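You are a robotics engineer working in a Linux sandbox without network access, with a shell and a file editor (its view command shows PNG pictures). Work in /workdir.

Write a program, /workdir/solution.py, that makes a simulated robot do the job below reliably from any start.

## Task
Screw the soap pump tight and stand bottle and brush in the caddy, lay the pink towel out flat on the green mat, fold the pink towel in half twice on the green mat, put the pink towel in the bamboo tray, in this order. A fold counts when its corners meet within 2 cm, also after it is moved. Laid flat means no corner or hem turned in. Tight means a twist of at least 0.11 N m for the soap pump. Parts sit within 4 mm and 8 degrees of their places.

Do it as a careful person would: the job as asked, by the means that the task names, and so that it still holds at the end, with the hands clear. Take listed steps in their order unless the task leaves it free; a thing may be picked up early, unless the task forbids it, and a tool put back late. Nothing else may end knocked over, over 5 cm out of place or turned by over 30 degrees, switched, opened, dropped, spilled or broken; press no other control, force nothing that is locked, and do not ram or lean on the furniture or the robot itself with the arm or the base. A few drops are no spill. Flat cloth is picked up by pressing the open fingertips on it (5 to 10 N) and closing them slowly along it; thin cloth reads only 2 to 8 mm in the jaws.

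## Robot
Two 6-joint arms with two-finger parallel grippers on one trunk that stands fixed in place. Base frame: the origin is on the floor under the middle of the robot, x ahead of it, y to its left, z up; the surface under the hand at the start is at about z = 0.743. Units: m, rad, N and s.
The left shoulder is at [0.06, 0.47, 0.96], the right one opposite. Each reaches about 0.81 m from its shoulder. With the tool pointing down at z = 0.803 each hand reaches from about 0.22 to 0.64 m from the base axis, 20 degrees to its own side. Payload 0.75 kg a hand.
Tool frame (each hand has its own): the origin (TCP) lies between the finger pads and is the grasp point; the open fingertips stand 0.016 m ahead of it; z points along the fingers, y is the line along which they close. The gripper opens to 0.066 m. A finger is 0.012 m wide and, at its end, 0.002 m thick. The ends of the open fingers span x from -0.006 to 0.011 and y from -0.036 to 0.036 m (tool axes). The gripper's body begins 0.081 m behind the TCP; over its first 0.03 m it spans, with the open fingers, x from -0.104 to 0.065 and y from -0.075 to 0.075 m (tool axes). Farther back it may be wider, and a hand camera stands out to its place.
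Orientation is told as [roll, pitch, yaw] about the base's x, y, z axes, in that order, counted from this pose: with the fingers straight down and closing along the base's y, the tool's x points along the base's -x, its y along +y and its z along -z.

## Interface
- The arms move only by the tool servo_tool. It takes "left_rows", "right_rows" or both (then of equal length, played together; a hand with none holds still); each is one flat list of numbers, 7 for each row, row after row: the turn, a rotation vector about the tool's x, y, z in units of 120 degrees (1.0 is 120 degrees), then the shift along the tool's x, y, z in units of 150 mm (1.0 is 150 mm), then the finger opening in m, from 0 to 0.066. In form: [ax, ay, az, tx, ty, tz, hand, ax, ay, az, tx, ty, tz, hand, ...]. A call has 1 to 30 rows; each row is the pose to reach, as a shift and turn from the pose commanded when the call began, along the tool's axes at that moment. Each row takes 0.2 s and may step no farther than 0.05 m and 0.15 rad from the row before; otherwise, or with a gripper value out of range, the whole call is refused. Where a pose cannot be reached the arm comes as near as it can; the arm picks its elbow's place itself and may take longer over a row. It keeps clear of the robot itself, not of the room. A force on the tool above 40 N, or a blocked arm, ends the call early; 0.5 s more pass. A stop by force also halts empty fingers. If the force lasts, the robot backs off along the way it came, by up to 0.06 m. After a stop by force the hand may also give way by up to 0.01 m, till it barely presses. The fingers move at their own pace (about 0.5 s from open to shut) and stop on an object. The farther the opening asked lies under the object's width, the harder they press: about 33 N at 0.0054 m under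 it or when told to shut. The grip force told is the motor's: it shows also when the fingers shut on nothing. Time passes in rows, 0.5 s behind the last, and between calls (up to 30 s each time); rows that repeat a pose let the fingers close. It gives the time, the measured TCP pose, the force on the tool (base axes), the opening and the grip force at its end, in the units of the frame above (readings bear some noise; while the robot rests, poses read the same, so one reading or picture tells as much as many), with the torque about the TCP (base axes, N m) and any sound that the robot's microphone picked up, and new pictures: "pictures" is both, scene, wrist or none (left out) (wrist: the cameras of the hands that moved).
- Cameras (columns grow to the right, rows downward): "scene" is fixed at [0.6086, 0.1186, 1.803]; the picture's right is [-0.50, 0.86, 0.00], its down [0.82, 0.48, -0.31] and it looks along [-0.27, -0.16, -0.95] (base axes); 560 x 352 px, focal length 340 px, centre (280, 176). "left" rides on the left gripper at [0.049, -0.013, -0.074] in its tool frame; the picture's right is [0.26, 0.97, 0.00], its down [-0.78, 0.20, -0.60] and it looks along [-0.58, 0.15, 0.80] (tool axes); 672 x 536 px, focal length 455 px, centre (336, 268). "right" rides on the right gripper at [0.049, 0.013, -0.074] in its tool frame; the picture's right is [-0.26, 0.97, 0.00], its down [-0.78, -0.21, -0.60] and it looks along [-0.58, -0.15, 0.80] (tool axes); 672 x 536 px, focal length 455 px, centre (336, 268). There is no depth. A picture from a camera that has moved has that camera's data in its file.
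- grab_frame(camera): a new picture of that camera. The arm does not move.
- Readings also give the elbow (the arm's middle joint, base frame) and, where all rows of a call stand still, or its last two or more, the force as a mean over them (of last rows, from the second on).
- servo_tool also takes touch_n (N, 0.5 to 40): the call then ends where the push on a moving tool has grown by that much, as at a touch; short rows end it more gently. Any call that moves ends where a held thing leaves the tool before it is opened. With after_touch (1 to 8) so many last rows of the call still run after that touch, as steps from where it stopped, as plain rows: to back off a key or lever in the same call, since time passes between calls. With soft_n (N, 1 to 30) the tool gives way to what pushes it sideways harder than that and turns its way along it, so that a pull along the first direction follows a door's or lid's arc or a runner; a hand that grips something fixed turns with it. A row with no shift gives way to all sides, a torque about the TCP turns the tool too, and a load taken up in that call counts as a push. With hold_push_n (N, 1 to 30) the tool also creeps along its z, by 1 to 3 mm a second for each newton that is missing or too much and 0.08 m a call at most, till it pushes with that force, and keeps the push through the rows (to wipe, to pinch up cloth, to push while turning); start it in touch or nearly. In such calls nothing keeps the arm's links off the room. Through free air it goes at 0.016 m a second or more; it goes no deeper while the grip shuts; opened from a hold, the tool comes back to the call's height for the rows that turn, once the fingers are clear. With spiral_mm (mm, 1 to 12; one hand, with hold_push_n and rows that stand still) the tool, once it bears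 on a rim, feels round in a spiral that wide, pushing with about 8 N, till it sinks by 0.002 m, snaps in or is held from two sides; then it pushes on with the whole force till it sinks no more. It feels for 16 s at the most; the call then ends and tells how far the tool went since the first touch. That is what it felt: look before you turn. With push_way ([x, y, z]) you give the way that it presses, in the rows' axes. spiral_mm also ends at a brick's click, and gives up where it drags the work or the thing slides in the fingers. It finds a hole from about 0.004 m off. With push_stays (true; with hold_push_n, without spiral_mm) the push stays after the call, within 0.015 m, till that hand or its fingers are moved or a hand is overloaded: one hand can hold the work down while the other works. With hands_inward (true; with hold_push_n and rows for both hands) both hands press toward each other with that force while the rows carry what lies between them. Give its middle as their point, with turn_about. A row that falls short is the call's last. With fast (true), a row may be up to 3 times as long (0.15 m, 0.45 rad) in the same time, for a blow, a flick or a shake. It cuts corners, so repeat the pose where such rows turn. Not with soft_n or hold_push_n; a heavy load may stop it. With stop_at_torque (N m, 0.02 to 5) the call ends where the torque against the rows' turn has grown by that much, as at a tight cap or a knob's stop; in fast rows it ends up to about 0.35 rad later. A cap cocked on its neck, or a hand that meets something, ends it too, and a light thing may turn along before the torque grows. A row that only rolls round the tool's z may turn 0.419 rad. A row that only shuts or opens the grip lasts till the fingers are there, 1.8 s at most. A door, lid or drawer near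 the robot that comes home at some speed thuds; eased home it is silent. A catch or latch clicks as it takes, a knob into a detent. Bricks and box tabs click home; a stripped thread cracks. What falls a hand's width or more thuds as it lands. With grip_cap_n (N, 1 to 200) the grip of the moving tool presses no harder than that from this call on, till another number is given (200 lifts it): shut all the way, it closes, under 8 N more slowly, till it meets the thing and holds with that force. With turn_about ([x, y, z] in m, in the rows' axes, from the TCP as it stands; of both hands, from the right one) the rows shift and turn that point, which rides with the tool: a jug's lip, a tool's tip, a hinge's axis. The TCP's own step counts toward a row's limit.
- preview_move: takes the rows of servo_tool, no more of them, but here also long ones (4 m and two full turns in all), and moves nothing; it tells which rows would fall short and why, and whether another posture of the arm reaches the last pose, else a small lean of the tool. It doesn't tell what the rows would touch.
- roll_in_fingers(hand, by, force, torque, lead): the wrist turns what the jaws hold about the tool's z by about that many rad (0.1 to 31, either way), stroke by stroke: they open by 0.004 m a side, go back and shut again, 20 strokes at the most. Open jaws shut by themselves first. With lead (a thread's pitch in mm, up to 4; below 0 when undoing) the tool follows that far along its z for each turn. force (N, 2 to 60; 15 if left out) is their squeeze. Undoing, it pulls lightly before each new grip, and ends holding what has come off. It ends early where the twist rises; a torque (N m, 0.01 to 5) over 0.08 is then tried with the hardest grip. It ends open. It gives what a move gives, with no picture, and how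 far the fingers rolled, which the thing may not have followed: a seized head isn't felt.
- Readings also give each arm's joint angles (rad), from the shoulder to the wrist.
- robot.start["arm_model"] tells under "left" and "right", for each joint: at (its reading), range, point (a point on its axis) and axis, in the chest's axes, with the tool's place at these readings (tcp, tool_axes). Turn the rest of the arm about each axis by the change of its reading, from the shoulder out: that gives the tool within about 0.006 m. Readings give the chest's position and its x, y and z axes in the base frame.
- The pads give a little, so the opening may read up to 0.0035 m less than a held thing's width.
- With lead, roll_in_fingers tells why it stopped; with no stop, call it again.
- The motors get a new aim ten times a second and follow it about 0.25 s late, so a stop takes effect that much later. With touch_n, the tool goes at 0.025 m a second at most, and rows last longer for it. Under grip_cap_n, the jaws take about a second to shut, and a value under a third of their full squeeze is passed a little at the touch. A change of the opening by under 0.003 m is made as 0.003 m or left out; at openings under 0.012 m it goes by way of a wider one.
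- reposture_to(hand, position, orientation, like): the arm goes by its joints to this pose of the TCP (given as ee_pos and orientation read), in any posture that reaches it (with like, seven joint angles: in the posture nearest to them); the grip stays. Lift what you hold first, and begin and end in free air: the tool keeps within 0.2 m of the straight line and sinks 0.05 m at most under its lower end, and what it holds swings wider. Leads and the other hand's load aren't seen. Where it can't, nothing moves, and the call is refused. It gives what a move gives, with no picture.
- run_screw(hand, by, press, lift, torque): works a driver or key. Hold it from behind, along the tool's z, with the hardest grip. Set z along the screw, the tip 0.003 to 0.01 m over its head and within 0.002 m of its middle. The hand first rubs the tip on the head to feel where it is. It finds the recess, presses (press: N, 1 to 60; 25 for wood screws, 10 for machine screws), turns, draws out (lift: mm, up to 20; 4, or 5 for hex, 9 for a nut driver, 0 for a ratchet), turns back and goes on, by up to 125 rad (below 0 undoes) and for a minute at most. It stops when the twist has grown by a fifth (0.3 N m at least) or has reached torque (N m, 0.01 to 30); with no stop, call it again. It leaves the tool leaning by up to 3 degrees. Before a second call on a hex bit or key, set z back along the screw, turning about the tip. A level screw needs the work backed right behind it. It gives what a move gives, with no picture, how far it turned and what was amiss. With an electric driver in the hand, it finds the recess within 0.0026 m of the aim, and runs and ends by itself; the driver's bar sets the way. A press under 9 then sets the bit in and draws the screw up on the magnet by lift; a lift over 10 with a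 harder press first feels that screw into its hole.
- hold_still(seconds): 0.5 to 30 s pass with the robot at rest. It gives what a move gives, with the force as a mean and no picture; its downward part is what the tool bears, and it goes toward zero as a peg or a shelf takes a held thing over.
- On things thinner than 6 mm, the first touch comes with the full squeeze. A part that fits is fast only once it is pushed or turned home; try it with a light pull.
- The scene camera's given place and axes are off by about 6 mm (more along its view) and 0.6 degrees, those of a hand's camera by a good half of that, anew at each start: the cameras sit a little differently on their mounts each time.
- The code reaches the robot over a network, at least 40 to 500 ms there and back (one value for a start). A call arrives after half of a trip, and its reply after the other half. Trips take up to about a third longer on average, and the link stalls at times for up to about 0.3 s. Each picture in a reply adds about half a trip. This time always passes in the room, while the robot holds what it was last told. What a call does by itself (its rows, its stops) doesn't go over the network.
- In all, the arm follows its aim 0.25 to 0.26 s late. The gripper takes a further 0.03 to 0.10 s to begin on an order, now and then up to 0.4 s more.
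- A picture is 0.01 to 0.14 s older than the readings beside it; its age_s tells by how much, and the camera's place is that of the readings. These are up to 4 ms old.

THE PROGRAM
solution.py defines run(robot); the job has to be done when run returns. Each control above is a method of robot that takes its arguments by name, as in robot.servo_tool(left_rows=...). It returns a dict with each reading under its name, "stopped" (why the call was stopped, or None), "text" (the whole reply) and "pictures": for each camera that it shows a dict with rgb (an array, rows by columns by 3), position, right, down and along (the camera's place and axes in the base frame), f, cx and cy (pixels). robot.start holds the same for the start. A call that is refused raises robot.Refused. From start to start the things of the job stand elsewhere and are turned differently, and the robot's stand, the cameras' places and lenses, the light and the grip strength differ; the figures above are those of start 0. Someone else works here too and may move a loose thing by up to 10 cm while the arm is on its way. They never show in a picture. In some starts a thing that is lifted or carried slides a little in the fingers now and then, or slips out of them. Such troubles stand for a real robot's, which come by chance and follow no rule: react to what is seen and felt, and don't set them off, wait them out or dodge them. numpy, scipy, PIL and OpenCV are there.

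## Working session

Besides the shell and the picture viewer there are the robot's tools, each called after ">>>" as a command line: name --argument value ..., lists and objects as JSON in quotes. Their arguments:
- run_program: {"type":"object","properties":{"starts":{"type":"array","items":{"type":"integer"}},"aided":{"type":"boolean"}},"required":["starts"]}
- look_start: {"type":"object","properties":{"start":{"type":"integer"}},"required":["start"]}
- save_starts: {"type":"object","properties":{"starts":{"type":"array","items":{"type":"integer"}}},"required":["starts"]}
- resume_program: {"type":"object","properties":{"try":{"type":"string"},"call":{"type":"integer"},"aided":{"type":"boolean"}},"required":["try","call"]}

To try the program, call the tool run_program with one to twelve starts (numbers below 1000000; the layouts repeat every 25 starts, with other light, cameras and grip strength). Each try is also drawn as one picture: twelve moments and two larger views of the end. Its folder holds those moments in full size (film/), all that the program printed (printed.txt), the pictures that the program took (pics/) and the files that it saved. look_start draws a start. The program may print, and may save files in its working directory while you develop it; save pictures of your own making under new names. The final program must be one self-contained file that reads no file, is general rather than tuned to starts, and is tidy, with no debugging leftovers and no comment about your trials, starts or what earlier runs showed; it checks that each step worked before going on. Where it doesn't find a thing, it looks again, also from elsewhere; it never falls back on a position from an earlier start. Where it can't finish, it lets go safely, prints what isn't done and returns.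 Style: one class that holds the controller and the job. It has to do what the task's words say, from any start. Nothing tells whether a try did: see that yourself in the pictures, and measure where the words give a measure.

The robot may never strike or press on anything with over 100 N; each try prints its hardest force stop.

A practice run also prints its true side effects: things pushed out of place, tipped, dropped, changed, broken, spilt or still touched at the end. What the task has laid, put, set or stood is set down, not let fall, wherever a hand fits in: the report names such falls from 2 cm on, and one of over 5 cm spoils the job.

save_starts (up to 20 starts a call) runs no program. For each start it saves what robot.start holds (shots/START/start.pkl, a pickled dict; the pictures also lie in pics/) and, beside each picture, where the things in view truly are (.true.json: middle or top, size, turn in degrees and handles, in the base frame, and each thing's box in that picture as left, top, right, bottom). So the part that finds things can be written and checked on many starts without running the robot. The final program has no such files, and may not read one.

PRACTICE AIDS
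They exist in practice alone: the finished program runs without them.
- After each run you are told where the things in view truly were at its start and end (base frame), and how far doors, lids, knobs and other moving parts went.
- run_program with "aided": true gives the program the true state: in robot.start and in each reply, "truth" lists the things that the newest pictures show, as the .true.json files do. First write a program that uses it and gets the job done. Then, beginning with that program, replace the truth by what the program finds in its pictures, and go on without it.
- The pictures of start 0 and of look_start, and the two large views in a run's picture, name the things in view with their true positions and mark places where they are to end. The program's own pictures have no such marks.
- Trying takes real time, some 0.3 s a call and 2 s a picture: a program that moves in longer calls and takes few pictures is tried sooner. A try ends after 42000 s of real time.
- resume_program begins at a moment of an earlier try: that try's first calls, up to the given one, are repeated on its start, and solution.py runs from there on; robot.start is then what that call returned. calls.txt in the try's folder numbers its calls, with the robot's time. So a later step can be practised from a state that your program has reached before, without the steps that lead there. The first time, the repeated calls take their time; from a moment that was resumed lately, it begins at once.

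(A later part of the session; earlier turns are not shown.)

```bash
cd /workdir/dev && cat src/p_towel.py
```

```text
    # ------------------------------------------------------------ holding cloth

    def fingertip(self, hand):
        position, axes = self.goal(hand)
        return position + axes @ FINGERTIP

    def spin(self, hand):
        """How far the hand is rolled against the plane of its arm."""
        arm = self.arm[hand]
        return -arm.goal[5] * arm.links.sense[5] - arm.goal[3] * arm.links.sense[3] * np.cos(arm.goal[4])

    def unleaned(self, hand):
        """The tool's axes as they are turned now, but with the fingers straight down."""
        axes = self.goal(hand)[1]
        return turn(turn_between(axes[:, 2], -UP)) @ axes

    def reaching(self, hand, tip, axes):
        """These tool axes, swung outward just enough for the fingertips to reach a point."""
        hinge = level(self.outward(hand, tip) - np.pi / 2)
        for lean in np.radians(np.arange(0, 120, 3)):
            leaned = turn(lean * hinge) @ axes
            if self.within_reach(hand, tip - leaned @ FINGERTIP, leaned):
                return leaned
        raise RuntimeError(f"the {hand} hand cannot reach {np.round(tip, 3)}")

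    def pinch_axes(self, hand, tip, closing, freedom=0.0, roll=0.0, margin=0.016):
        """A tool that closes about along a heading; roll lowers the finger that lies toward that heading."""
        out = self.outward(hand, tip)
        options = sorted(((lean, off, flip) for lean in np.radians(np.arange(-20, 53, 4)) for flip in (0, np.pi)
                          for off in np.linspace(-freedom, freedom, 7 if freedom else 1)),
                         key=lambda option: abs(option[0]) + 0.7 * abs(option[1]) + 0.1 * option[2])
        for margin, roll in ((margin, roll), (margin / 2, roll), (0.003, roll), (0.003, roll / 2), (0.0, 0.0)):
            for lean, off, flip in options:
                yaw = out + wrap(closing + off - np.pi / 2 - out, np.pi)
                axes = turn(roll * level(closing + off + np.pi / 2)) @ tool_axes(yaw + flip, lean, yaw)
                if abs(wrap(yaw + flip - out)) < 2.2 and all(
                        self.has_room(tip + 0.012 * UP + shift * level(closing) - axes @ FINGERTIP, axes, 0.0, None, margin, hand)
                        for shift in (-0.012, 0.012)):
                    return axes
        raise RuntimeError(f"the {hand} hand cannot reach {np.round(tip, 3)}")

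    def trace(self, tips, axes=None, step=0.03, **options):
        """Leads the fingertips of one or both hands through lists of points, in step with each other."""
        legs = {hand: [] for hand in tips}
        for hand, points in tips.items():
            joints = self.arm[hand].goal
            for point, frame in zip(points, axes[hand] if axes else [self.unleaned(hand)] * len(points)):
                frame = self.reaching(hand, point, frame)
                leg = np.array([joints] + self.line(hand, point - frame @ FINGERTIP, frame, step / 3, joints))
                legs[hand].append(leg)
                joints = leg[-1]
        counts = [round(max(max(1, (len(leg) - 1) * max(1 / 3, np.abs(np.diff(leg, axis=0)).max() / 0.28)) for leg in both))
                  for both in zip(*legs.values())]
        return self.follow({hand: [row for leg, count in zip(legs[hand], counts) for row in resampled(leg, count)]
                            for hand in tips}, **options)

    def carry_cloth(self, tips, axes=None, step=0.04):
        stopped = self.trace(tips, axes, step)
        if not all(self.holds_cloth(hand) for hand in tips):
            raise RuntimeError("the towel slipped from the fingers")
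        if stopped:
            raise RuntimeError("the towel could not be moved")

    def come_over(self, grips):
        """Brings open hands through free air to above their grips."""
        paths = {}
        for hand, grip in grips.items():
            top = at_height(grip.middles[0], SAFE_Z)
            frame = self.reaching(hand, top, grip.axes)
            paths[hand] = self.arc(hand, self.posture(hand, top - frame @ FINGERTIP, frame))
        self.follow(paths, dict.fromkeys(grips, OPEN))
        for hand in grips:
            if not self.arm[hand].sure:
                self.resync(hand)

    def rise(self, *hands):
        self.trace({hand: [at_height(self.fingertip(hand), max(SAFE_Z, self.fingertip(hand)[2]))] for hand in hands},
                   {hand: [self.goal(hand)[1]] for hand in hands}, 0.045)

    def turn_down(self, tips):
        """Brings hands that may hold the towel to points, the fingers down, by the shortest way of the joints."""
        ends = {}
        for hand, tip in tips.items():
            axes = self.reaching(hand, tip, self.unleaned(hand))
            ends[hand] = self.posture(hand, tip - axes @ FINGERTIP, axes)
        for _ in range(2):
            count = max(len(self.arc(hand, end)) for hand, end in ends.items())
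            stopped = self.follow({hand: resampled(np.array([self.arm[hand].goal, end]), count) for hand, end in ends.items()})
            if stopped != "out of reach":
                break
            for hand in ends:
                self.resync(hand)
        return stopped

    def slide_fingers(self, middles, opening, **options):
        """Moves the fingers steadily to an opening while their middle goes through points, one for each row."""
        paths, openings = {}, {}
        for hand, points in middles.items():
            arm, axes = self.arm[hand], self.reaching(hand, points[-1], self.goal(hand)[1])
            paths[hand] = [self.line(hand, point - axes @ FINGERTIP, axes)[-1] for point in [*points, points[-1], points[-1]]]
            openings[hand] = np.r_[np.linspace(arm.opening, opening, len(points) + 1)[1:], opening, opening]
        return self.follow(paths, openings, free=False, **options)

    def press(self, tips, axes, firm):
        """Lowers the fingertips toward points until they press on something.

        Returns how much higher they have to aim to keep a share of that pressure."""
        give = {hand: PRESS * np.clip((norm((tip - self.arm[hand].links.shoulder)[:2]) / 0.52) ** 2, 0.65, 1.2)
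                for hand, tip in tips.items()}
        rise = {hand: -give[hand] for hand in tips}
        for _ in range(4):
            stopped = self.trace({hand: [tip + rise[hand] * UP] for hand, tip in tips.items()},
                                 {hand: [frame] for hand, frame in axes.items()}, 0.008, free=False)
            if stopped:
                return {hand: self.fingertip(hand)[2] - tip[2] - firm * give[hand] for hand, tip in tips.items()}
            errors = {hand: self.pose(hand)[0][2] - self.goal(hand)[0][2] - give[hand] for hand in tips}
            self.say("press", mm(list(errors.values())), "rise", mm(list(rise.values())), [mm(self.pose(hand)[0] - self.goal(hand)[0]).tolist() for hand in tips])
            rise = {hand: rise[hand] + errors[hand] for hand in tips}
            if all(errors[hand] > -0.35 * give[hand] for hand in tips):
                break
        return {hand: rise[hand] + (1 - firm) * give[hand] for hand in tips}

    def shut(self, hands, rows):
        """Closes the fingers steadily while the arms stand still."""
        tracks = {hand: np.c_[np.tile(self.arm[hand].command, (rows + 3, 1)),
                              np.r_[np.linspace(self.arm[hand].opening, 0, rows + 1), 0, 0]] for hand in hands}
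        for hand in hands:
            self.arm[hand].opening = 0.0
        self.play(tracks, grip_cap_n=200)

    def pinch(self, grips):
        """Presses the open fingertips on the cloth, closes them along it, and lifts them a little."""
        axes = {hand: grip.axes for hand, grip in grips.items()}
        span = max(grip.span for grip in grips.values())
        self.trace({hand: grip.middles[0] + np.outer([0.04, 0.015], UP) for hand, grip in grips.items()},
                   {hand: [axes[hand]] * 2 for hand in grips}, openings=dict.fromkeys(grips, span))
        rise = self.press({hand: grip.middles[0] for hand, grip in grips.items()}, axes, max(grip.firm for grip in grips.values()))
        sweeps = any(len(grip.middles) > 2 for grip in grips.values())
        stopped = self.slide_fingers({hand: grip.middles[1:] + rise[hand] * UP for hand, grip in grips.items()},
                                     0.0 if sweeps else span, grip_cap_n=200)
        if stopped or not sweeps:
            self.shut(grips, 3 if sweeps else 9)
        self.say("drift", [mm(placed(self.pose(h), FINGERTIP) - g.middles[-1]).tolist() for h, g in grips.items()]); self.mark("shut")
        self.trace({hand: [self.fingertip(hand) + grip.lift] for hand, grip in grips.items()},
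                   {hand: [axes[hand]] for hand in grips}, 0.015, free=False)
        for hand in grips:
            if not self.arm[hand].sure:
                self.resync(hand)
        self.say("width", [float(mm(self.width(hand))) for hand in grips]); self.mark("lifted")
        return all(self.holds_cloth(hand) for hand in grips)

    def top_grip(self, hand, point, closing, freedom, layers):
        """A grip in which both fingers gather the cloth between them."""
        axes = self.pinch_axes(hand, at_height(point, MAT_Z), closing, freedom)
        point = at_height(point, MAT_Z + layers * LAYER + 0.005 * abs(axes[2, 0]))
        return SimpleNamespace(middles=np.array([point, point]), axes=axes, span=0.054, lift=0.03 * UP, firm=1.0)

    def edge_grip(self, hand, edge, outward, span=0.058, roll=0.06, layer=1, freedom=0.0):
        """A grip in which one finger rests on a layer of the cloth while the other sweeps its edge up against it."""
        edge, height = at_height(edge, MAT_Z), layer * LAYER - 0.0005
        axes = self.pinch_axes(hand, edge - 0.035 * outward, heading(outward), freedom, roll)
        across = axes[:, 1] * np.sign(axes[:, 1] @ outward)
        inner = at_height(edge + 0.009 * unit(at_height(across, 0)) - span * across, MAT_Z + 0.005 * abs(axes[2, 0]))
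        middles = [inner + opening / 2 * across + max(height, -opening * across[2]) * UP for opening in np.linspace(span, 0, 11)]
        return SimpleNamespace(middles=np.array(middles), axes=axes, span=span, lift=0.03 * (UP - outward), firm=1.0)

    def holds_cloth(self, hand):
        return 0.0001 < self.width(hand) < 0.03

    def lay_down(self, ends, way, drop, axes=None):
        """Lifts the held cloth, which hangs down by a drop, and lays it down behind the hands as they go one way to their ends."""
        axes = axes or {hand: self.unleaned(hand) for hand in ends}
        starts = {hand: at_height(end - (drop + 0.055) * way, MAT_Z + drop + 0.02) for hand, end in ends.items()}
        self.carry_cloth({hand: [at_height(self.fingertip(hand), start[2] + 0.03), start + 0.035 * UP, start]
                          for hand, start in starts.items()}, {hand: [self.unleaned(hand), axes[hand], axes[hand]] for hand in ends})
        self.tw()
        self.carry_cloth({hand: [starts[hand] + 0.07 * way - 0.04 * UP, end - 0.03 * way + 0.02 * UP, end]
                          for hand, end in ends.items()}, {hand: [axes[hand]] * 3 for hand in ends}, 0.025)
        self.tw()

    def release_cloth(self, ways, opening, stroke=0.0):
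        """Opens the hands so that the finger on one side moves away and the other follows by a stroke, and lifts them."""
        across = {hand: at_height(self.goal(hand)[1][:, 1], 0) for hand in ways}
        shifts = np.linspace(0, opening / 2 + stroke, 6)[1:, None]
        self.slide_fingers({hand: self.fingertip(hand) + shifts * np.sign(across[hand] @ way) * across[hand]
                            for hand, way in ways.items()}, opening)
        self.rise(*ways)

    def viewpoint(self, hand, target, distance, slant, bearing=None):
        """The tool's pose from which its camera looks at a target, as steeply as the arm allows."""
        camera = self.arm[hand].camera
        bearing = self.outward(hand, target) if bearing is None else bearing
        for slant in np.arange(slant, 1.7, 0.05):
            ahead, axes = tool_axes(bearing, slant)[:, 2], tool_axes(bearing, slant - 0.62)
            axes = turn(turn_between(axes @ camera.axes[:, 2], ahead)) @ axes
            position = target - distance * ahead - axes @ camera.position
            if self.within_reach(hand, position, axes):
                return position, axes
        raise RuntimeError(f"the {hand} hand cannot look at {np.round(target, 3)}")

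    def watch(self, hand, target, distance, slant=0.4, bearing=None):
        self.travel(hand, *self.viewpoint(hand, target, distance, slant, bearing), OPEN)
        return self.look(hand)

    def inspect(self, spots):
        """For each hand, a picture of its spot from straight above."""
        self.follow({hand: self.arc(hand, self.posture(hand, *self.viewpoint(hand, at_height(spot, MAT_Z), 0.3, 0.0, 0.0)))
                     for hand, spot in spots.items()}, dict.fromkeys(spots, OPEN))
        return {hand: self.look(hand) for hand in spots}

    def on_mat(self, x, y, z=0.0):
        return at_height(self.mat, MAT_Z) + about_z(self.mat[2]) @ [x, y, z]

    def survey(self, layers=1):
        """The towel as the scene camera shows it with the arms out of the way."""
        self.park(*HANDS)
        sheet = sheet_of(cloth_map([self.look("scene")], MAT_Z + LAYER * (layers + 1) / 4)[0])
        self.say("sheet", mm(sheet.middle), mm(sheet.size), "area %.3f" % (sheet.area / TOWEL.prod()), np.round([corner_angle(sheet, c) for c in sheet.corners], 2), [has_open_edge(sheet, s) for s in (-1, 1)], lies_flat(sheet)); self.tw()
        return sheet

    # ------------------------------------------------------------ spreading the towel

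    def off_the_rim(self, points):
        """Whether fingers that gather the cloth at these points stay clear of the tray's rim."""
        if TRAY.name not in self.things:
            return True
        origin, frame = self.things[TRAY.name]
        return np.abs((np.abs((points - origin) @ frame)[..., :2] - TRAY_HALF).max(-1) + 0.004) > 0.04

    def grab_heap(self, sheet):
        """Takes a heap by the tip that sticks out most, a folded towel by its open corner. Returns the hand that holds it."""
        middle, folded = sheet.points.mean(0), sheet.area > 0.85 * sheet.size.prod()
        hand = "left" if middle[1] > 0.05 else "right"
        self.notice(self.look("scene"), TRAY, TRAY.name in self.things)
        for attempt in range(4):
            cloth = cloth_map([self.watch(hand, middle, 0.42)], MAT_Z + 0.008)[0]
            if attempt == 0 and folded:
                tip, inward = cloth_tip(cloth, level(np.radians(-45 if middle[1] < self.mat[1] - 0.28 else -135)))
                place = tip + 0.042 * inward, heading(inward) + np.pi / 2, 0.6, min(TOWEL.prod() / sheet.area, 4)
            elif attempt == 0:
                points = GRID[cloth]
                far = points[np.argmax(norm(points - points.mean(0)))]
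                tip, inward = cloth_tip(cloth, unit(far - points.mean(0)), far)
                place = tip + 0.028 * inward, heading(inward) + np.pi / 2, 0.6, 1
< truncated lines 246-312 >
...nd] * span / 2 - 0.019, height) for hand in HANDS},
                      side * level(self.mat[2]), drop, axes)
        self.release_cloth({hand: np.array([side, 0.5 * SIDE[hand], 0]) for hand in HANDS}, 0.04, 0.02)
        self.laid_by = side

    def shake_out(self, sheet):
        """Finds opposite corners, lays the towel down by them, and changes one for a corner of a long edge."""
        span, middle = self.take_diagonal(sheet), self.mat[1] - 0.03
        self.lay_down({hand: np.array([0.51, middle + SIDE[hand] * span / 2, MAT_Z + 0.027]) for hand in HANDS}, level(0), 0.25)
        hand, tip = top_flap(self.look("scene"), middle)
        self.release_cloth({hand: level(SIDE[hand] * np.pi / 2)}, 0.05)
        for _ in range(3):
            view = self.watch(hand, at_height(tip, MAT_Z), 0.33)
            tip, inward = cloth_tip(cloth_map([view], MAT_Z + 0.005)[0], level(SIDE[hand] * np.radians(160)), tip)
            self.say("flap", hand, mm(tip), inward)
            if self.pinch({hand: self.edge_grip(hand, tip + 0.006 * inward, -inward, 0.054, freedom=0.6)}):
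                return self.lay_out(-1, 0.39, 0.016, 0.278)
        raise RuntimeError("the towel's corner could not be picked up")

    def lift_edge(self, sheet, side):
        """Takes the near (-1) or far (1) long edge by its two corners. Returns the way along it."""
        along = unit(sheet.corners[side, 1] - sheet.corners[side, -1])
        outward = side * np.cross(along, UP)
        grips = {hand: self.edge_grip(hand, sheet.corners[side, SIDE[hand]] - SIDE[hand] * INSET * along, outward)
                 for hand in HANDS}
        self.come_over(grips)
        if not self.pinch(grips):
            self.trace({hand: [grip.middles[-1] + 0.008 * UP] for hand, grip in grips.items()})
            self.release_cloth(dict.fromkeys(HANDS, outward), 0.04, 0.03)
            raise RuntimeError("the towel's corners could not be picked up")
        self.tw()
        return along

    def lay_again(self, sheet, side):
        """Lifts the towel by the two free corners of a long edge, so that whatever is turned in falls open."""
        along = self.lift_edge(sheet, side)
        span = min(norm(self.fingertip("left") - self.fingertip("right")) + 0.02, TOWEL[1] + 0.008 - 2 * INSET)
        swing = about_z(self.mat[2] + np.pi / 2 - heading(along))
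        self.lay_out(side, span, 0.012, 0.255, {hand: swing @ self.unleaned(hand) for hand in HANDS})

    def spread_towel(self):
        """Returns the towel once it lies flat on the mat."""
        side, lifts_left = 1, 0
        for _ in range(10):
            sheet = self.survey()
            if lies_flat(sheet) and np.all(np.abs(sheet.points - self.on_mat(0, 0))[:, :2] < MAT_HALF + 0.004):
                return sheet
            sides = [one for one in (side, -side) if has_open_edge(sheet, one)]
            if sides and lifts_left:
                self.lay_again(sheet, sides[0])
                side, lifts_left = -sides[0], lifts_left - 1
            else:
                self.shake_out(sheet)
                side, lifts_left = 1, 4
        raise RuntimeError("the towel does not come to lie flat")

    def drop_towel(self):
        """After a step has failed: lowers what the hands still hold onto the mat, and lets go."""
        holding = [hand for hand in HANDS if self.arm[hand].opening == 0]
        for hand in HANDS:
            if hand not in holding:
                self.set_fingers(hand, OPEN)
                self.rise(hand)
                self.park(hand)
        if holding:
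            spots = {hand: self.on_mat(0, SIDE[hand] * (0.03 + 0.05 * len(holding))) for hand in holding}
            self.rise(*holding)
            self.turn_down({hand: spot + 0.3 * UP for hand, spot in spots.items()})
            self.trace({hand: [spot + 0.05 * UP] for hand, spot in spots.items()})
            self.release_cloth({hand: SIDE[hand] * level(np.pi / 2) for hand in holding}, OPEN)

    # ------------------------------------------------------------ folding the towel

    def inspect_fold(self, bases, ways, layers):
        """Looks down on the corners of a fold, whose lowest layer is expected at these places.

        Returns for each the corner of all layers together, the top layer's gap to it both ways, and their spread."""
        corners = {}
        for hand, view in self.inspect(bases).items():
            base = at_height(bases[hand], MAT_Z + 0.75 * layers * LAYER)
            top, outer = stack_corner(view, base - 0.005 * ways[hand].sum(0), ways[hand])
            seen, known = ways[hand] @ (outer - top), ways[hand] @ (base - top)
            gap = np.where(seen > layers * LAYER / 2, seen, np.minimum(known, seen))
            self.say("gap", hand, view.n, [mm(v).tolist() for v in (top, outer, base, seen, known, norm(gap))]); self.mark("check")
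            corners[hand] = SimpleNamespace(outer=outer, gap=gap, spread=corner_spread(view, outer, ways[hand], top, base))
        return corners

    def fold_long(self, sheet):
        """Carries the far corners over onto the near ones, which are drawn along a little. Returns their places.

        The upper layer ends a little short on the left, since the second fold lays it on the inside."""
        first = self.lift_edge(sheet, 1)
        along = unit(sheet.corners[-1, 1] - sheet.corners[-1, -1])
        across, paths = np.cross(along, UP), {}
        middle = (sheet.corners[-1, 1] + sheet.corners[-1, -1]) / 2 + (0.011 if self.laid_by > 0 else 0.002) * across
        for hand in HANDS:
            start = self.fingertip(hand)
            end = middle + (SIDE[hand] * (0.2145 - INSET) - 0.0055) * along + (0.0395 + 0.0015 * SIDE[hand]) * across
            paths[hand] = [at_height(start + share * (end - start), MAT_Z + height)
                           for share, height in ((0.3, 0.085), (0.55, 0.095), (0.8, 0.06), (0.95, 0.028), (1, 0.018))]
        swing = about_z(heading(along) - heading(first))
        self.carry_cloth(paths, {hand: [swing @ self.unleaned(hand)] * 5 for hand in HANDS}, 0.02)
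        self.release_cloth(dict.fromkeys(HANDS, -across), 0.05)
        corners = self.inspect_fold({hand: middle + SIDE[hand] * TOWEL[1] / 2 * along for hand in HANDS},
                                    {hand: np.array([-across, SIDE[hand] * along]) for hand in HANDS}, 2)
        if any(abs(corner.gap[0]) > 0.015 or norm(corner.gap) > 0.021 for corner in corners.values()):
            raise RuntimeError("the corners of the first fold do not meet")
        return {hand: corner.outer for hand, corner in corners.items()}

    def fold_across(self, corners):
        """Carries the left end of the doubled towel over onto its right end. Returns the place of its four corners."""
        along = unit(corners["left"] - corners["right"])
        across = np.cross(along, UP)
        grips = {"left": self.edge_grip("left", corners["left"] + 0.055 * across - 0.002 * along, along, roll=0.17, layer=2)}
        self.park("right")
        self.come_over(grips)
        if not self.pinch(grips):
            raise RuntimeError("the towel could not be picked up")
        axes = self.unleaned("left")
        apex = np.array([self.fingertip("left")[0], 0.235, MAT_Z + 0.22])
        self.carry_cloth({"left": [at_height(self.fingertip("left"), MAT_Z + 0.14), apex, apex - 0.06 * along - 0.02 * UP]},
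                         {"left": [axes] * 3}, 0.025)
        base = sheet_of(cloth_map([self.look("scene")], MAT_Z + LAYER)[0] & (GRID[..., 1] < 0.06))
        ways, axes = -base.axes.T[[1, 0]], about_z(heading(base.axes[:, 1]) - heading(along)) @ axes
        corner = base.corners[-1, -1] + 0.003 * ways.sum(0)
        self.say("base", mm(corner), mm(base.size)); self.mark("apex")
        end = at_height(corner - np.array([0.0465, 0.055]) @ ways, MAT_Z + 0.028)
        self.carry_cloth({"left": [end - 0.03 * ways[0] + 0.025 * UP, end, end]}, {"left": [axes] * 3}, 0.02)
        self.follow({"left": [self.arm["left"].goal]})
        self.release_cloth({"left": ways[0]}, self.width("left") + 0.03, 0.027)
        self.park("left")
        corner = self.inspect_fold({"right": corner}, {"right": ways}, 4)["right"]
        apart = max(norm(corner.gap), corner.spread)
        if apart > CORNERS_MEET:
            raise RuntimeError(f"the corners of the folded towel lie {1000 * apart:.0f} mm apart")
        return corner.outer

    # ------------------------------------------------------------ putting the towel away

    def find_tray(self):
        """The middle of the tray's floor, and its axes with x pointing away from the robot."""
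        if not (self.notice(self.look("scene"), TRAY)
                or self.notice(self.watch("right", self.on_mat(0, -0.39), 0.45, 0.1, 0.0), TRAY)):
            raise RuntimeError("the bamboo tray was not found")
        origin, frame = self.things[TRAY.name]
        return origin + 0.006 * UP, about_z(wrap(heading(frame[:, 0]), np.pi))

    def take_stack(self, sheet, corner):
        """Sets the fingers on the mat on both sides of the four corners, slides them up to the hems, and gathers them."""
        inward = unit(sheet.axes[:, 0] + sheet.axes[:, 1])
        middles = at_height(corner, MAT_Z) + np.outer([0.02, 0.032], inward)
        axes = self.pinch_axes("right", middles[1], heading(inward) + np.pi / 2, margin=0.008)
        grip = SimpleNamespace(middles=middles + 0.005 * abs(axes[2, 0]) * UP, axes=axes, span=OPEN,
                               lift=0.025 * (UP + 0.3 * inward), firm=0.4)
        self.say("corner", mm(corner), mm(grip.middles[-1]), axes[:, 2]); self.mark("before")
        self.come_over({"right": grip})
        if not self.pinch({"right": grip}):
            raise RuntimeError("the folded towel could not be picked up")
        beyond_fingers = pink_mask(self.look("right"))[:int(project(self.arm["right"].camera, FINGERTIP)[1])]
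        self.say("beyond", beyond_fingers.sum())
        if beyond_fingers.sum() > 20000:
            raise RuntimeError("the lowest layer of the towel stayed on the mat")
        return grip

    def stow(self, corner):
        """Lifts the folded towel by its four corners and lays it in the tray, the open end away from the robot."""
        sheet = self.survey(4)
        if sheet.area > 0.31 * TOWEL.prod():
            raise RuntimeError("the towel's layers do not lie on each other")
        floor, frame = self.find_tray()
        grip = self.take_stack(sheet, corner)
        here, swing = at_height(grip.middles[-1], MAT_Z), frame @ about_z(np.pi / 2) @ sheet.axes.T
        pull, drop = unit(here - sheet.middle), 0.135 + norm(here - sheet.middle)
        pitched = turn(0.45 * np.cross(pull, UP)) @ grip.axes
        self.carry_cloth({"right": [here - 0.04 * pull + 0.14 * UP, here - 0.06 * pull + (drop + 0.04) * UP]},
                         {"right": [pitched] * 2}, 0.025)
        self.mark("hanging")
        middle = floor + frame @ [-0.01, 0.003, 0]
        end = middle + swing @ (grip.middles[-1] - sheet.middle)
        path = [at_height(end, floor[2] + height) - back * swing @ pull
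                for back, height in ((drop, drop + 0.04), (drop - 0.005, drop - 0.005), (0.1, 0.105), (0.03, 0.035))]
        self.carry_cloth({"right": path + [end + 0.006 * UP]}, {"right": [swing @ pitched] * 3 + [swing @ grip.axes] * 2}, 0.025)
        self.mark("over")
        self.slide_fingers({"right": [end + 0.004 * UP] * 5}, 0.058)
        self.rise("right")
        self.check_stowed(middle + swing @ (corner - sheet.middle), floor, frame)

    def check_stowed(self, corner, floor, frame):
        """Makes sure that the corners still meet and that all of the towel lies within the tray's rim."""
        view, ways = self.inspect({"right": corner})["right"], np.array([frame[:, 0], -frame[:, 1]])
        top, outer = stack_corner(view, corner - 0.005 * ways.sum(0), ways)
        self.say("gap tray", view.n, [mm(v).tolist() for v in (top, outer, corner, ways @ (outer - top), norm(outer - top))]); self.mark("moved")
        self.say("creases", creased_share(view, top, ways))
        apart = max(norm(outer - top), corner_spread(view, outer, ways, top))
        if apart > CORNERS_MEET:
            raise RuntimeError(f"the corners of the towel in the tray lie {1000 * apart:.0f} mm apart")
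        if creased_share(view, top, ways) > 0.045:
            raise RuntimeError("a layer of the folded towel has turned over")
        middle = at_height(outer, floor[2] + 0.008)
        if self.doubts < 4 and not shows_all_layers(self.watch("right", middle, 0.22, 1.0, 1.0), middle):
            self.doubts += 1
            raise RuntimeError("the lowest corner of the towel in the tray does not show")
        self.rise("right")
        sheet = self.survey(4)
        if self.notice(self.look("scene"), TRAY, track=True):
            floor, frame = self.things[TRAY.name]
        reach = np.percentile(np.abs((sheet.points - floor) @ frame)[:, :2], 99.5, axis=0)
        self.say("reach", mm(reach))
        if np.any(sheet.size > TOWEL[::-1] / 2 + [0.018, 0.035]) or np.any(reach > TRAY_HALF + 0.008):
            raise RuntimeError("the towel does not lie folded within the tray")

    def put_towel_away(self):
        self.steps_done = 3
        sheet = self.spread_towel()
        self.steps_done = 4
        self.note_flat()  #dev
        corner = self.fold_across(self.fold_long(sheet))
        self.steps_done = 5
        self.stow(corner)
        self.steps_done = 6

    # ------------------------------------------------------------ the whole job

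    def persist(self, recover, step, *arguments, attempts=8):
        """Does a step. Where it fails, gets the hands free and begins the step anew."""
        for attempt in range(1, attempts + 1):
            self.retrying = attempt > 1
            try:
                return step(*arguments)
            except Exception as failure:
                self.trouble(failure)  #dev
                print(f"Attempt {attempt} to {STEPS[self.steps_done]} failed: {failure}.")
                try:
                    recover()
                except Exception:
                    self.stand_down()
        raise RuntimeError(f"{attempts} attempts have failed")

    def stand_down(self):
        """Opens both hands, and takes them up and out of the way."""
        self.cargo = None
        for hand in HANDS:
            with suppress(Exception):
                self.set_fingers(hand, OPEN)
                self.rise(hand)
                self.park(hand)

    def work(self):
        try:
            self.persist(self.stand_down, self.calibrate, attempts=2)
            self.fill_caddy()
            self.persist(self.drop_towel, self.put_towel_away, attempts=16)
            print("The job is done.")
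        except Exception as failure:
            self.stand_down()
            print(f"Stopped: {failure}. Not done: {'; '.join(STEPS[self.steps_done:])}.")
```

```bash
cd /workdir/dev && cat devbase.py; ls /workdir /workdir/runs 2>/dev/null | head -80
```

```text
# ======================= development only =======================
import pickle, time, os, sys
np.set_printoptions(precision=4,suppress=True,linewidth=170)
def mm(v): return np.round(np.asarray(v)*1000,1)
OPTIONS={}
class TimeUp(BaseException): pass
class Dev(Job):
    cap=4500; cycle=0; bugs=0; depth=.036
    def __init__(self,robot):
        self.resumed=robot.start['time_s']>0.5
        self.t0=time.time(); self.lags=[]; self.views=[]; self.verbose=False
        if self.resumed:
            s0=pickle.load(open('/workdir/shots/0/start.pkl','rb')); real=robot.start
            robot.start={**s0,**real,'pictures':s0['pictures'],'arm_model':s0['arm_model']}
        super().__init__(robot)
        try: self.variant=int(os.getcwd().split('start')[-1])
        except Exception: self.variant=0
        self.key='%.4f_%.4f_%.1f'%(robot.start['left_ee_pos'][0],robot.start['right_ee_pos'][1],robot.start['pictures'].get('scene',{}).get('f',0))
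        self.truths={t['name']:t for t in robot.start.get('truth',[])}
    def say(self,*a):
        with open('log.txt','a') as f: print('[%5.1f]'%self.reading['time_s'],*a,file=f)
        if a and str(a[0]).isupper() and a[0]!='TOWEL': print('[%5.1f r%4.0f]'%(self.reading['time_s'],time.time()-self.t0),*a,flush=True)
    def truth(self,name,cam='scene'):
        if cam: self.look(cam)
        return self.truths.get(name)
    def look(self,name):
        v=super().look(name)
        for t in self.reading.get('truth',[]): self.truths[t['name']]=t
        d={k:w for k,w in vars(v).items() if k!='rgb'}; d['t']=self.reading['time_s']; d['truth']=self.reading.get('truth'); d['n']=len(self.views)
        d['pose']={h:self.pose(h) for h in HANDS}; d['white']=self.white.get(name); d['mat']=self.mat; d['width']={h:self.width(h) for h in HANDS}
        os.makedirs('v',exist_ok=True); cv2.imwrite('v/%03d_%s.png'%(d['n'],name),v.rgb[...,::-1]); self.views.append(d); v.n=d['n']
        pickle.dump(self.views,open('views.pkl','wb')); return v
    def follow(self,paths,openings=None,free=True,**o):
        if time.time()-self.t0>self.cap: raise TimeUp()
        before={h:self.read_joints(h) for h in paths}
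        s=super().follow(paths,openings,free,**o)
        for h in paths:
            a=self.arm[h]
            if not s and not o and free: self.lags.append((h,before[h],self.read_joints(h),a.command.copy(),a.way.copy(),np.array(paths[h][-2] if len(paths[h])>1 else before[h])-paths[h][-1]))
            if self.verbose or s: self.say(h,len(paths[h]),'at',mm(self.pose(h)[0]),'err',mm(self.pose(h)[0]-forward(a.links,paths[h][-1])[0]),'F',self.reading[h+'_contact_force'],'w',mm(self.width(h)),(s or '')[:200])
        return s
    def state(self,name):
        pickle.dump({k:v for k,v in vars(self).items() if k not in('variant','robot','reading','t0','views','lags','resumed')},open(name+'.pkl','wb')); self.say('state',name,'time',self.reading['time_s'])
    def restore(self,path): vars(self).update(pickle.load(open('/workdir/runs/'+path+'.pkl','rb')))
    def adopt(self,path,sync=HANDS):
        self.restore(path)
        for h in HANDS:
            a=self.arm[h]; q=self.read_joints(h); a.goal=self.joints(h); a.command=q-sag_and_friction(a.links,q)[0]; a.way=np.zeros(6); a.bias*=0
            a.opening=self.width(h) if self.width(h)>.02 else 0.
            if h in sync: self.resync(h)
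    def quick(self):
        f='/workdir/dev/cal/'+self.key+'.pkl'
        if os.path.exists(f):
            c=pickle.load(open(f,'rb')); self.mat,self.scene_error,self.white=c[:3]
            for h in HANDS:
                self.resync(h); self.arm[h].offset,self.arm[h].camera=c[3][h]; self.arm[h].goal=self.arm[h].goal+self.arm[h].offset
            self.follow({h:self.line(h,at_height(self.goal(h)[0],1.05)) for h in HANDS}); self.park(*HANDS)
        else:
            self.calibrate()
            pickle.dump((self.mat,self.scene_error,self.white,{h:(self.arm[h].offset,self.arm[h].camera) for h in HANDS}),open('cal_'+self.key+'.pkl','wb'))
        self.say('mat',self.mat)
    def tw(self):
        t=self.truth('pink towel')
        if t: self.say('TOWEL',np.int32(mm(t['own_corners'])).tolist(),t['lies_open'],t['top_z'],'tips',[np.int32(mm(self.pose(h)[0]+self.pose(h)[1]@FINGERTIP)).tolist() for h in HANDS],[float(mm(self.width(h))) for h in HANDS])
        return t
    def mark(self,name):
        t=self.truth('pink towel')
        if t: self.say('@'+name,[np.round(mm(t['own_corners']),1).tolist(),{h:mm(self.pose(h)[0]+self.pose(h)[1]@FINGERTIP).tolist() for h in HANDS},{h:float(mm(self.width(h))) for h in HANDS}])
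    def true_pose(self,shape):
        t=self.truths.get({'brush':'nail brush','caddy':'stone caddy',FILLED.name:'stone caddy','tray':'bamboo tray',DISPENSER.name:'soap bottle'}.get(shape.name,shape.name))
        return t
    def seen(self,shape,pose,quality=None,before=None):
        t=self.true_pose(shape)
        if pose is None: self.say('  see',shape.name,'NONE'); return
        c=placed(pose,np.array({'soap pump':[.0055,0,.0215],'caddy':[0,0,.017],FILLED.name:[0,0,.017],'brush':[0,0,.033],'tray':[0,0,.011]}.get(shape.name,[0,0,.054])))
        self.say('  see',shape.name,mm(pose[0]).tolist(),'tilt %.0f'%np.degrees(np.arccos(np.clip(pose[1][2,2],-1,1))),'err',t and mm(c-t['centre']).tolist(),'' if quality is None else 'q %.2f'%quality,'' if before is None else 'moved %s'%mm(pose[0]-before[0]).tolist())
    def truth_line(self,*shapes):
        if not self.truths: return
        self.look('left'); self.say('  true',*[(s.name[-5:],np.int32(mm(t['centre'])).tolist(),t['yaw'],t['tilt']) for s in shapes for t in [self.true_pose(s)] if t],'F',self.reading['left_contact_force'],'T',self.reading['left_ft_torque'])
    def option(self,name,*values):
        v=values[OPTIONS.get(name,lambda n,c:0)(self.variant,self.cycle)%len(values)]; self.say('option',name,v); return v
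    def pushing(self): return self.variant%3!=2
    def tail(self):
        return ' | '.join(l for l in self.reading['text'].split('\n') if not l.startswith(('left_','right_','chest','time_s','truth')))[:500]
    def done(self): pickle.dump(self.lags,open('lags.pkl','wb'))
    order=None
    def note_flat(self):
        t=self.truth('pink towel')
        if t:
            C=np.array(t['own_corners']); self.order=[int(np.argmax(C[:,:2]@w)) for w in ([-1,-1],[1,-1],[1,1],[-1,1])]
            self.say('FLAT',t['lies_open'],self.laid_by); self.say('order',self.order); self.mark('flat')
        self.state('flat%d'%self.cycle)
    def report(self,name):
        t=self.truth('pink towel')
        if not t or not self.order: return
        C=np.array(t['own_corners'])[self.order]; D=norm(C[:,None,:2]-C[:,:2])
        if name=='FOLD1': self.say(name,np.int32(mm([C[2]-C[3],C[1]-C[0]])).tolist())
        else: self.say(name,mm(D.max()),np.int32(mm(C-C[0])).tolist())
    def fold_long(self,*a):
        try: return super().fold_long(*a)
        finally: self.report('FOLD1'); self.state('fold1_%d'%self.cycle)
    def fold_across(self,*a):
        try: self.corner=super().fold_across(*a); return self.corner
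        finally: self.report('FOLD2'); self.state('fold2_%d'%self.cycle)
    def stow(self,*a):
        try: return super().stow(*a)
        finally: self.report('TRAY')
    def trouble(self,e):
        import traceback
        self.say('RETRY',repr(e),[f.name for f in traceback.extract_tb(e.__traceback__)][1:]); self.tw()
        if self.steps_done>=3: self.cycle+=1
        if not isinstance(e,RuntimeError):
            self.bugs+=1; self.say('BUG',traceback.format_exc()[-700:])
            if self.bugs>1: raise TimeUp()
    def probe(self,name,spot):
        axes=tool_axes(self.outward('right',spot)); rows=[]
        self.trace({'right':[spot+.06*UP,spot+.034*UP]},{'right':[axes]*2},openings={'right':.014})
        for height in np.arange(.028 if name!='floor' else .01,-.013,-.003):
            self.trace({'right':[spot+height*UP]},{'right':[axes]},.008,free=False)
            rest=placed(self.pose('right'),FINGERTIP)[2]-spot[2]; rows.append([float(mm(height)),float(mm(rest)),self.reading['right_contact_force'][2]])
            if rest-height>.009: break
        self.say('probe',name,[mm(spot).tolist(),rows]); self.trace({'right':[spot+.06*UP]},{'right':[axes]})
    def side_looks(self,top,outer,floor,frame):
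        yaw=heading(frame[:,0]); self.say('side',[mm(floor).tolist(),round(float(yaw),3)])
        for distance,slant,bearing in ((.22,.95,1.5+yaw),(.17,.85,2.7)):
            try: self.say('sideview',self.watch('right',outer,distance,slant,bearing).n)
            except RuntimeError: pass
        c=at_height(top,floor[2]); self.travel('right',c+.15*UP,tool_axes(self.outward('right',c)))
        for name,d in (('corner',[-.022,.022,0]),('edge',[-.022,.11,0]),('middle',[-.15,.08,0])): self.probe(name,c+frame@d)
        if self.variant%2: self.probe('floor',at_height(floor+frame@[.128,0,0],floor[2]))
        self.rise('right'); self.mark('patted')
Failure=RuntimeError
/workdir:
__pycache__
dev
pics
runs
shots
solution.py
start0

/workdir/runs:
004_start0
005_start0
005_start1
006_start0
006_start1
007_start0
007_start1
008_start0
008_start1
008_start2
008_start3
008_start4
008_start5
009_start0
009_start1
009_start5
010_start0
010_start1
010_start2
010_start3
010_start4
010_start5
011_start0
012_start0
013_start0
013_start1
013_start10
013_start11
013_start2
013_start3
013_start4
013_start5
013_start6
013_start7
013_start8
013_start9
014_start11
014_start2
014_start5
014_start9
015_start0
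015_start1
015_start11
015_start2
015_start36
015_start9
016_start0
016_start1
016_start11
016_start2
016_start36
016_start9
017_start0
017_start1
017_start100
017_start101
017_start102
017_start103
017_start104
017_start105
017_start106
017_start107
017_start36
017_start9
018_start101
019_start102
020_start0
020_start1
020_start100
```

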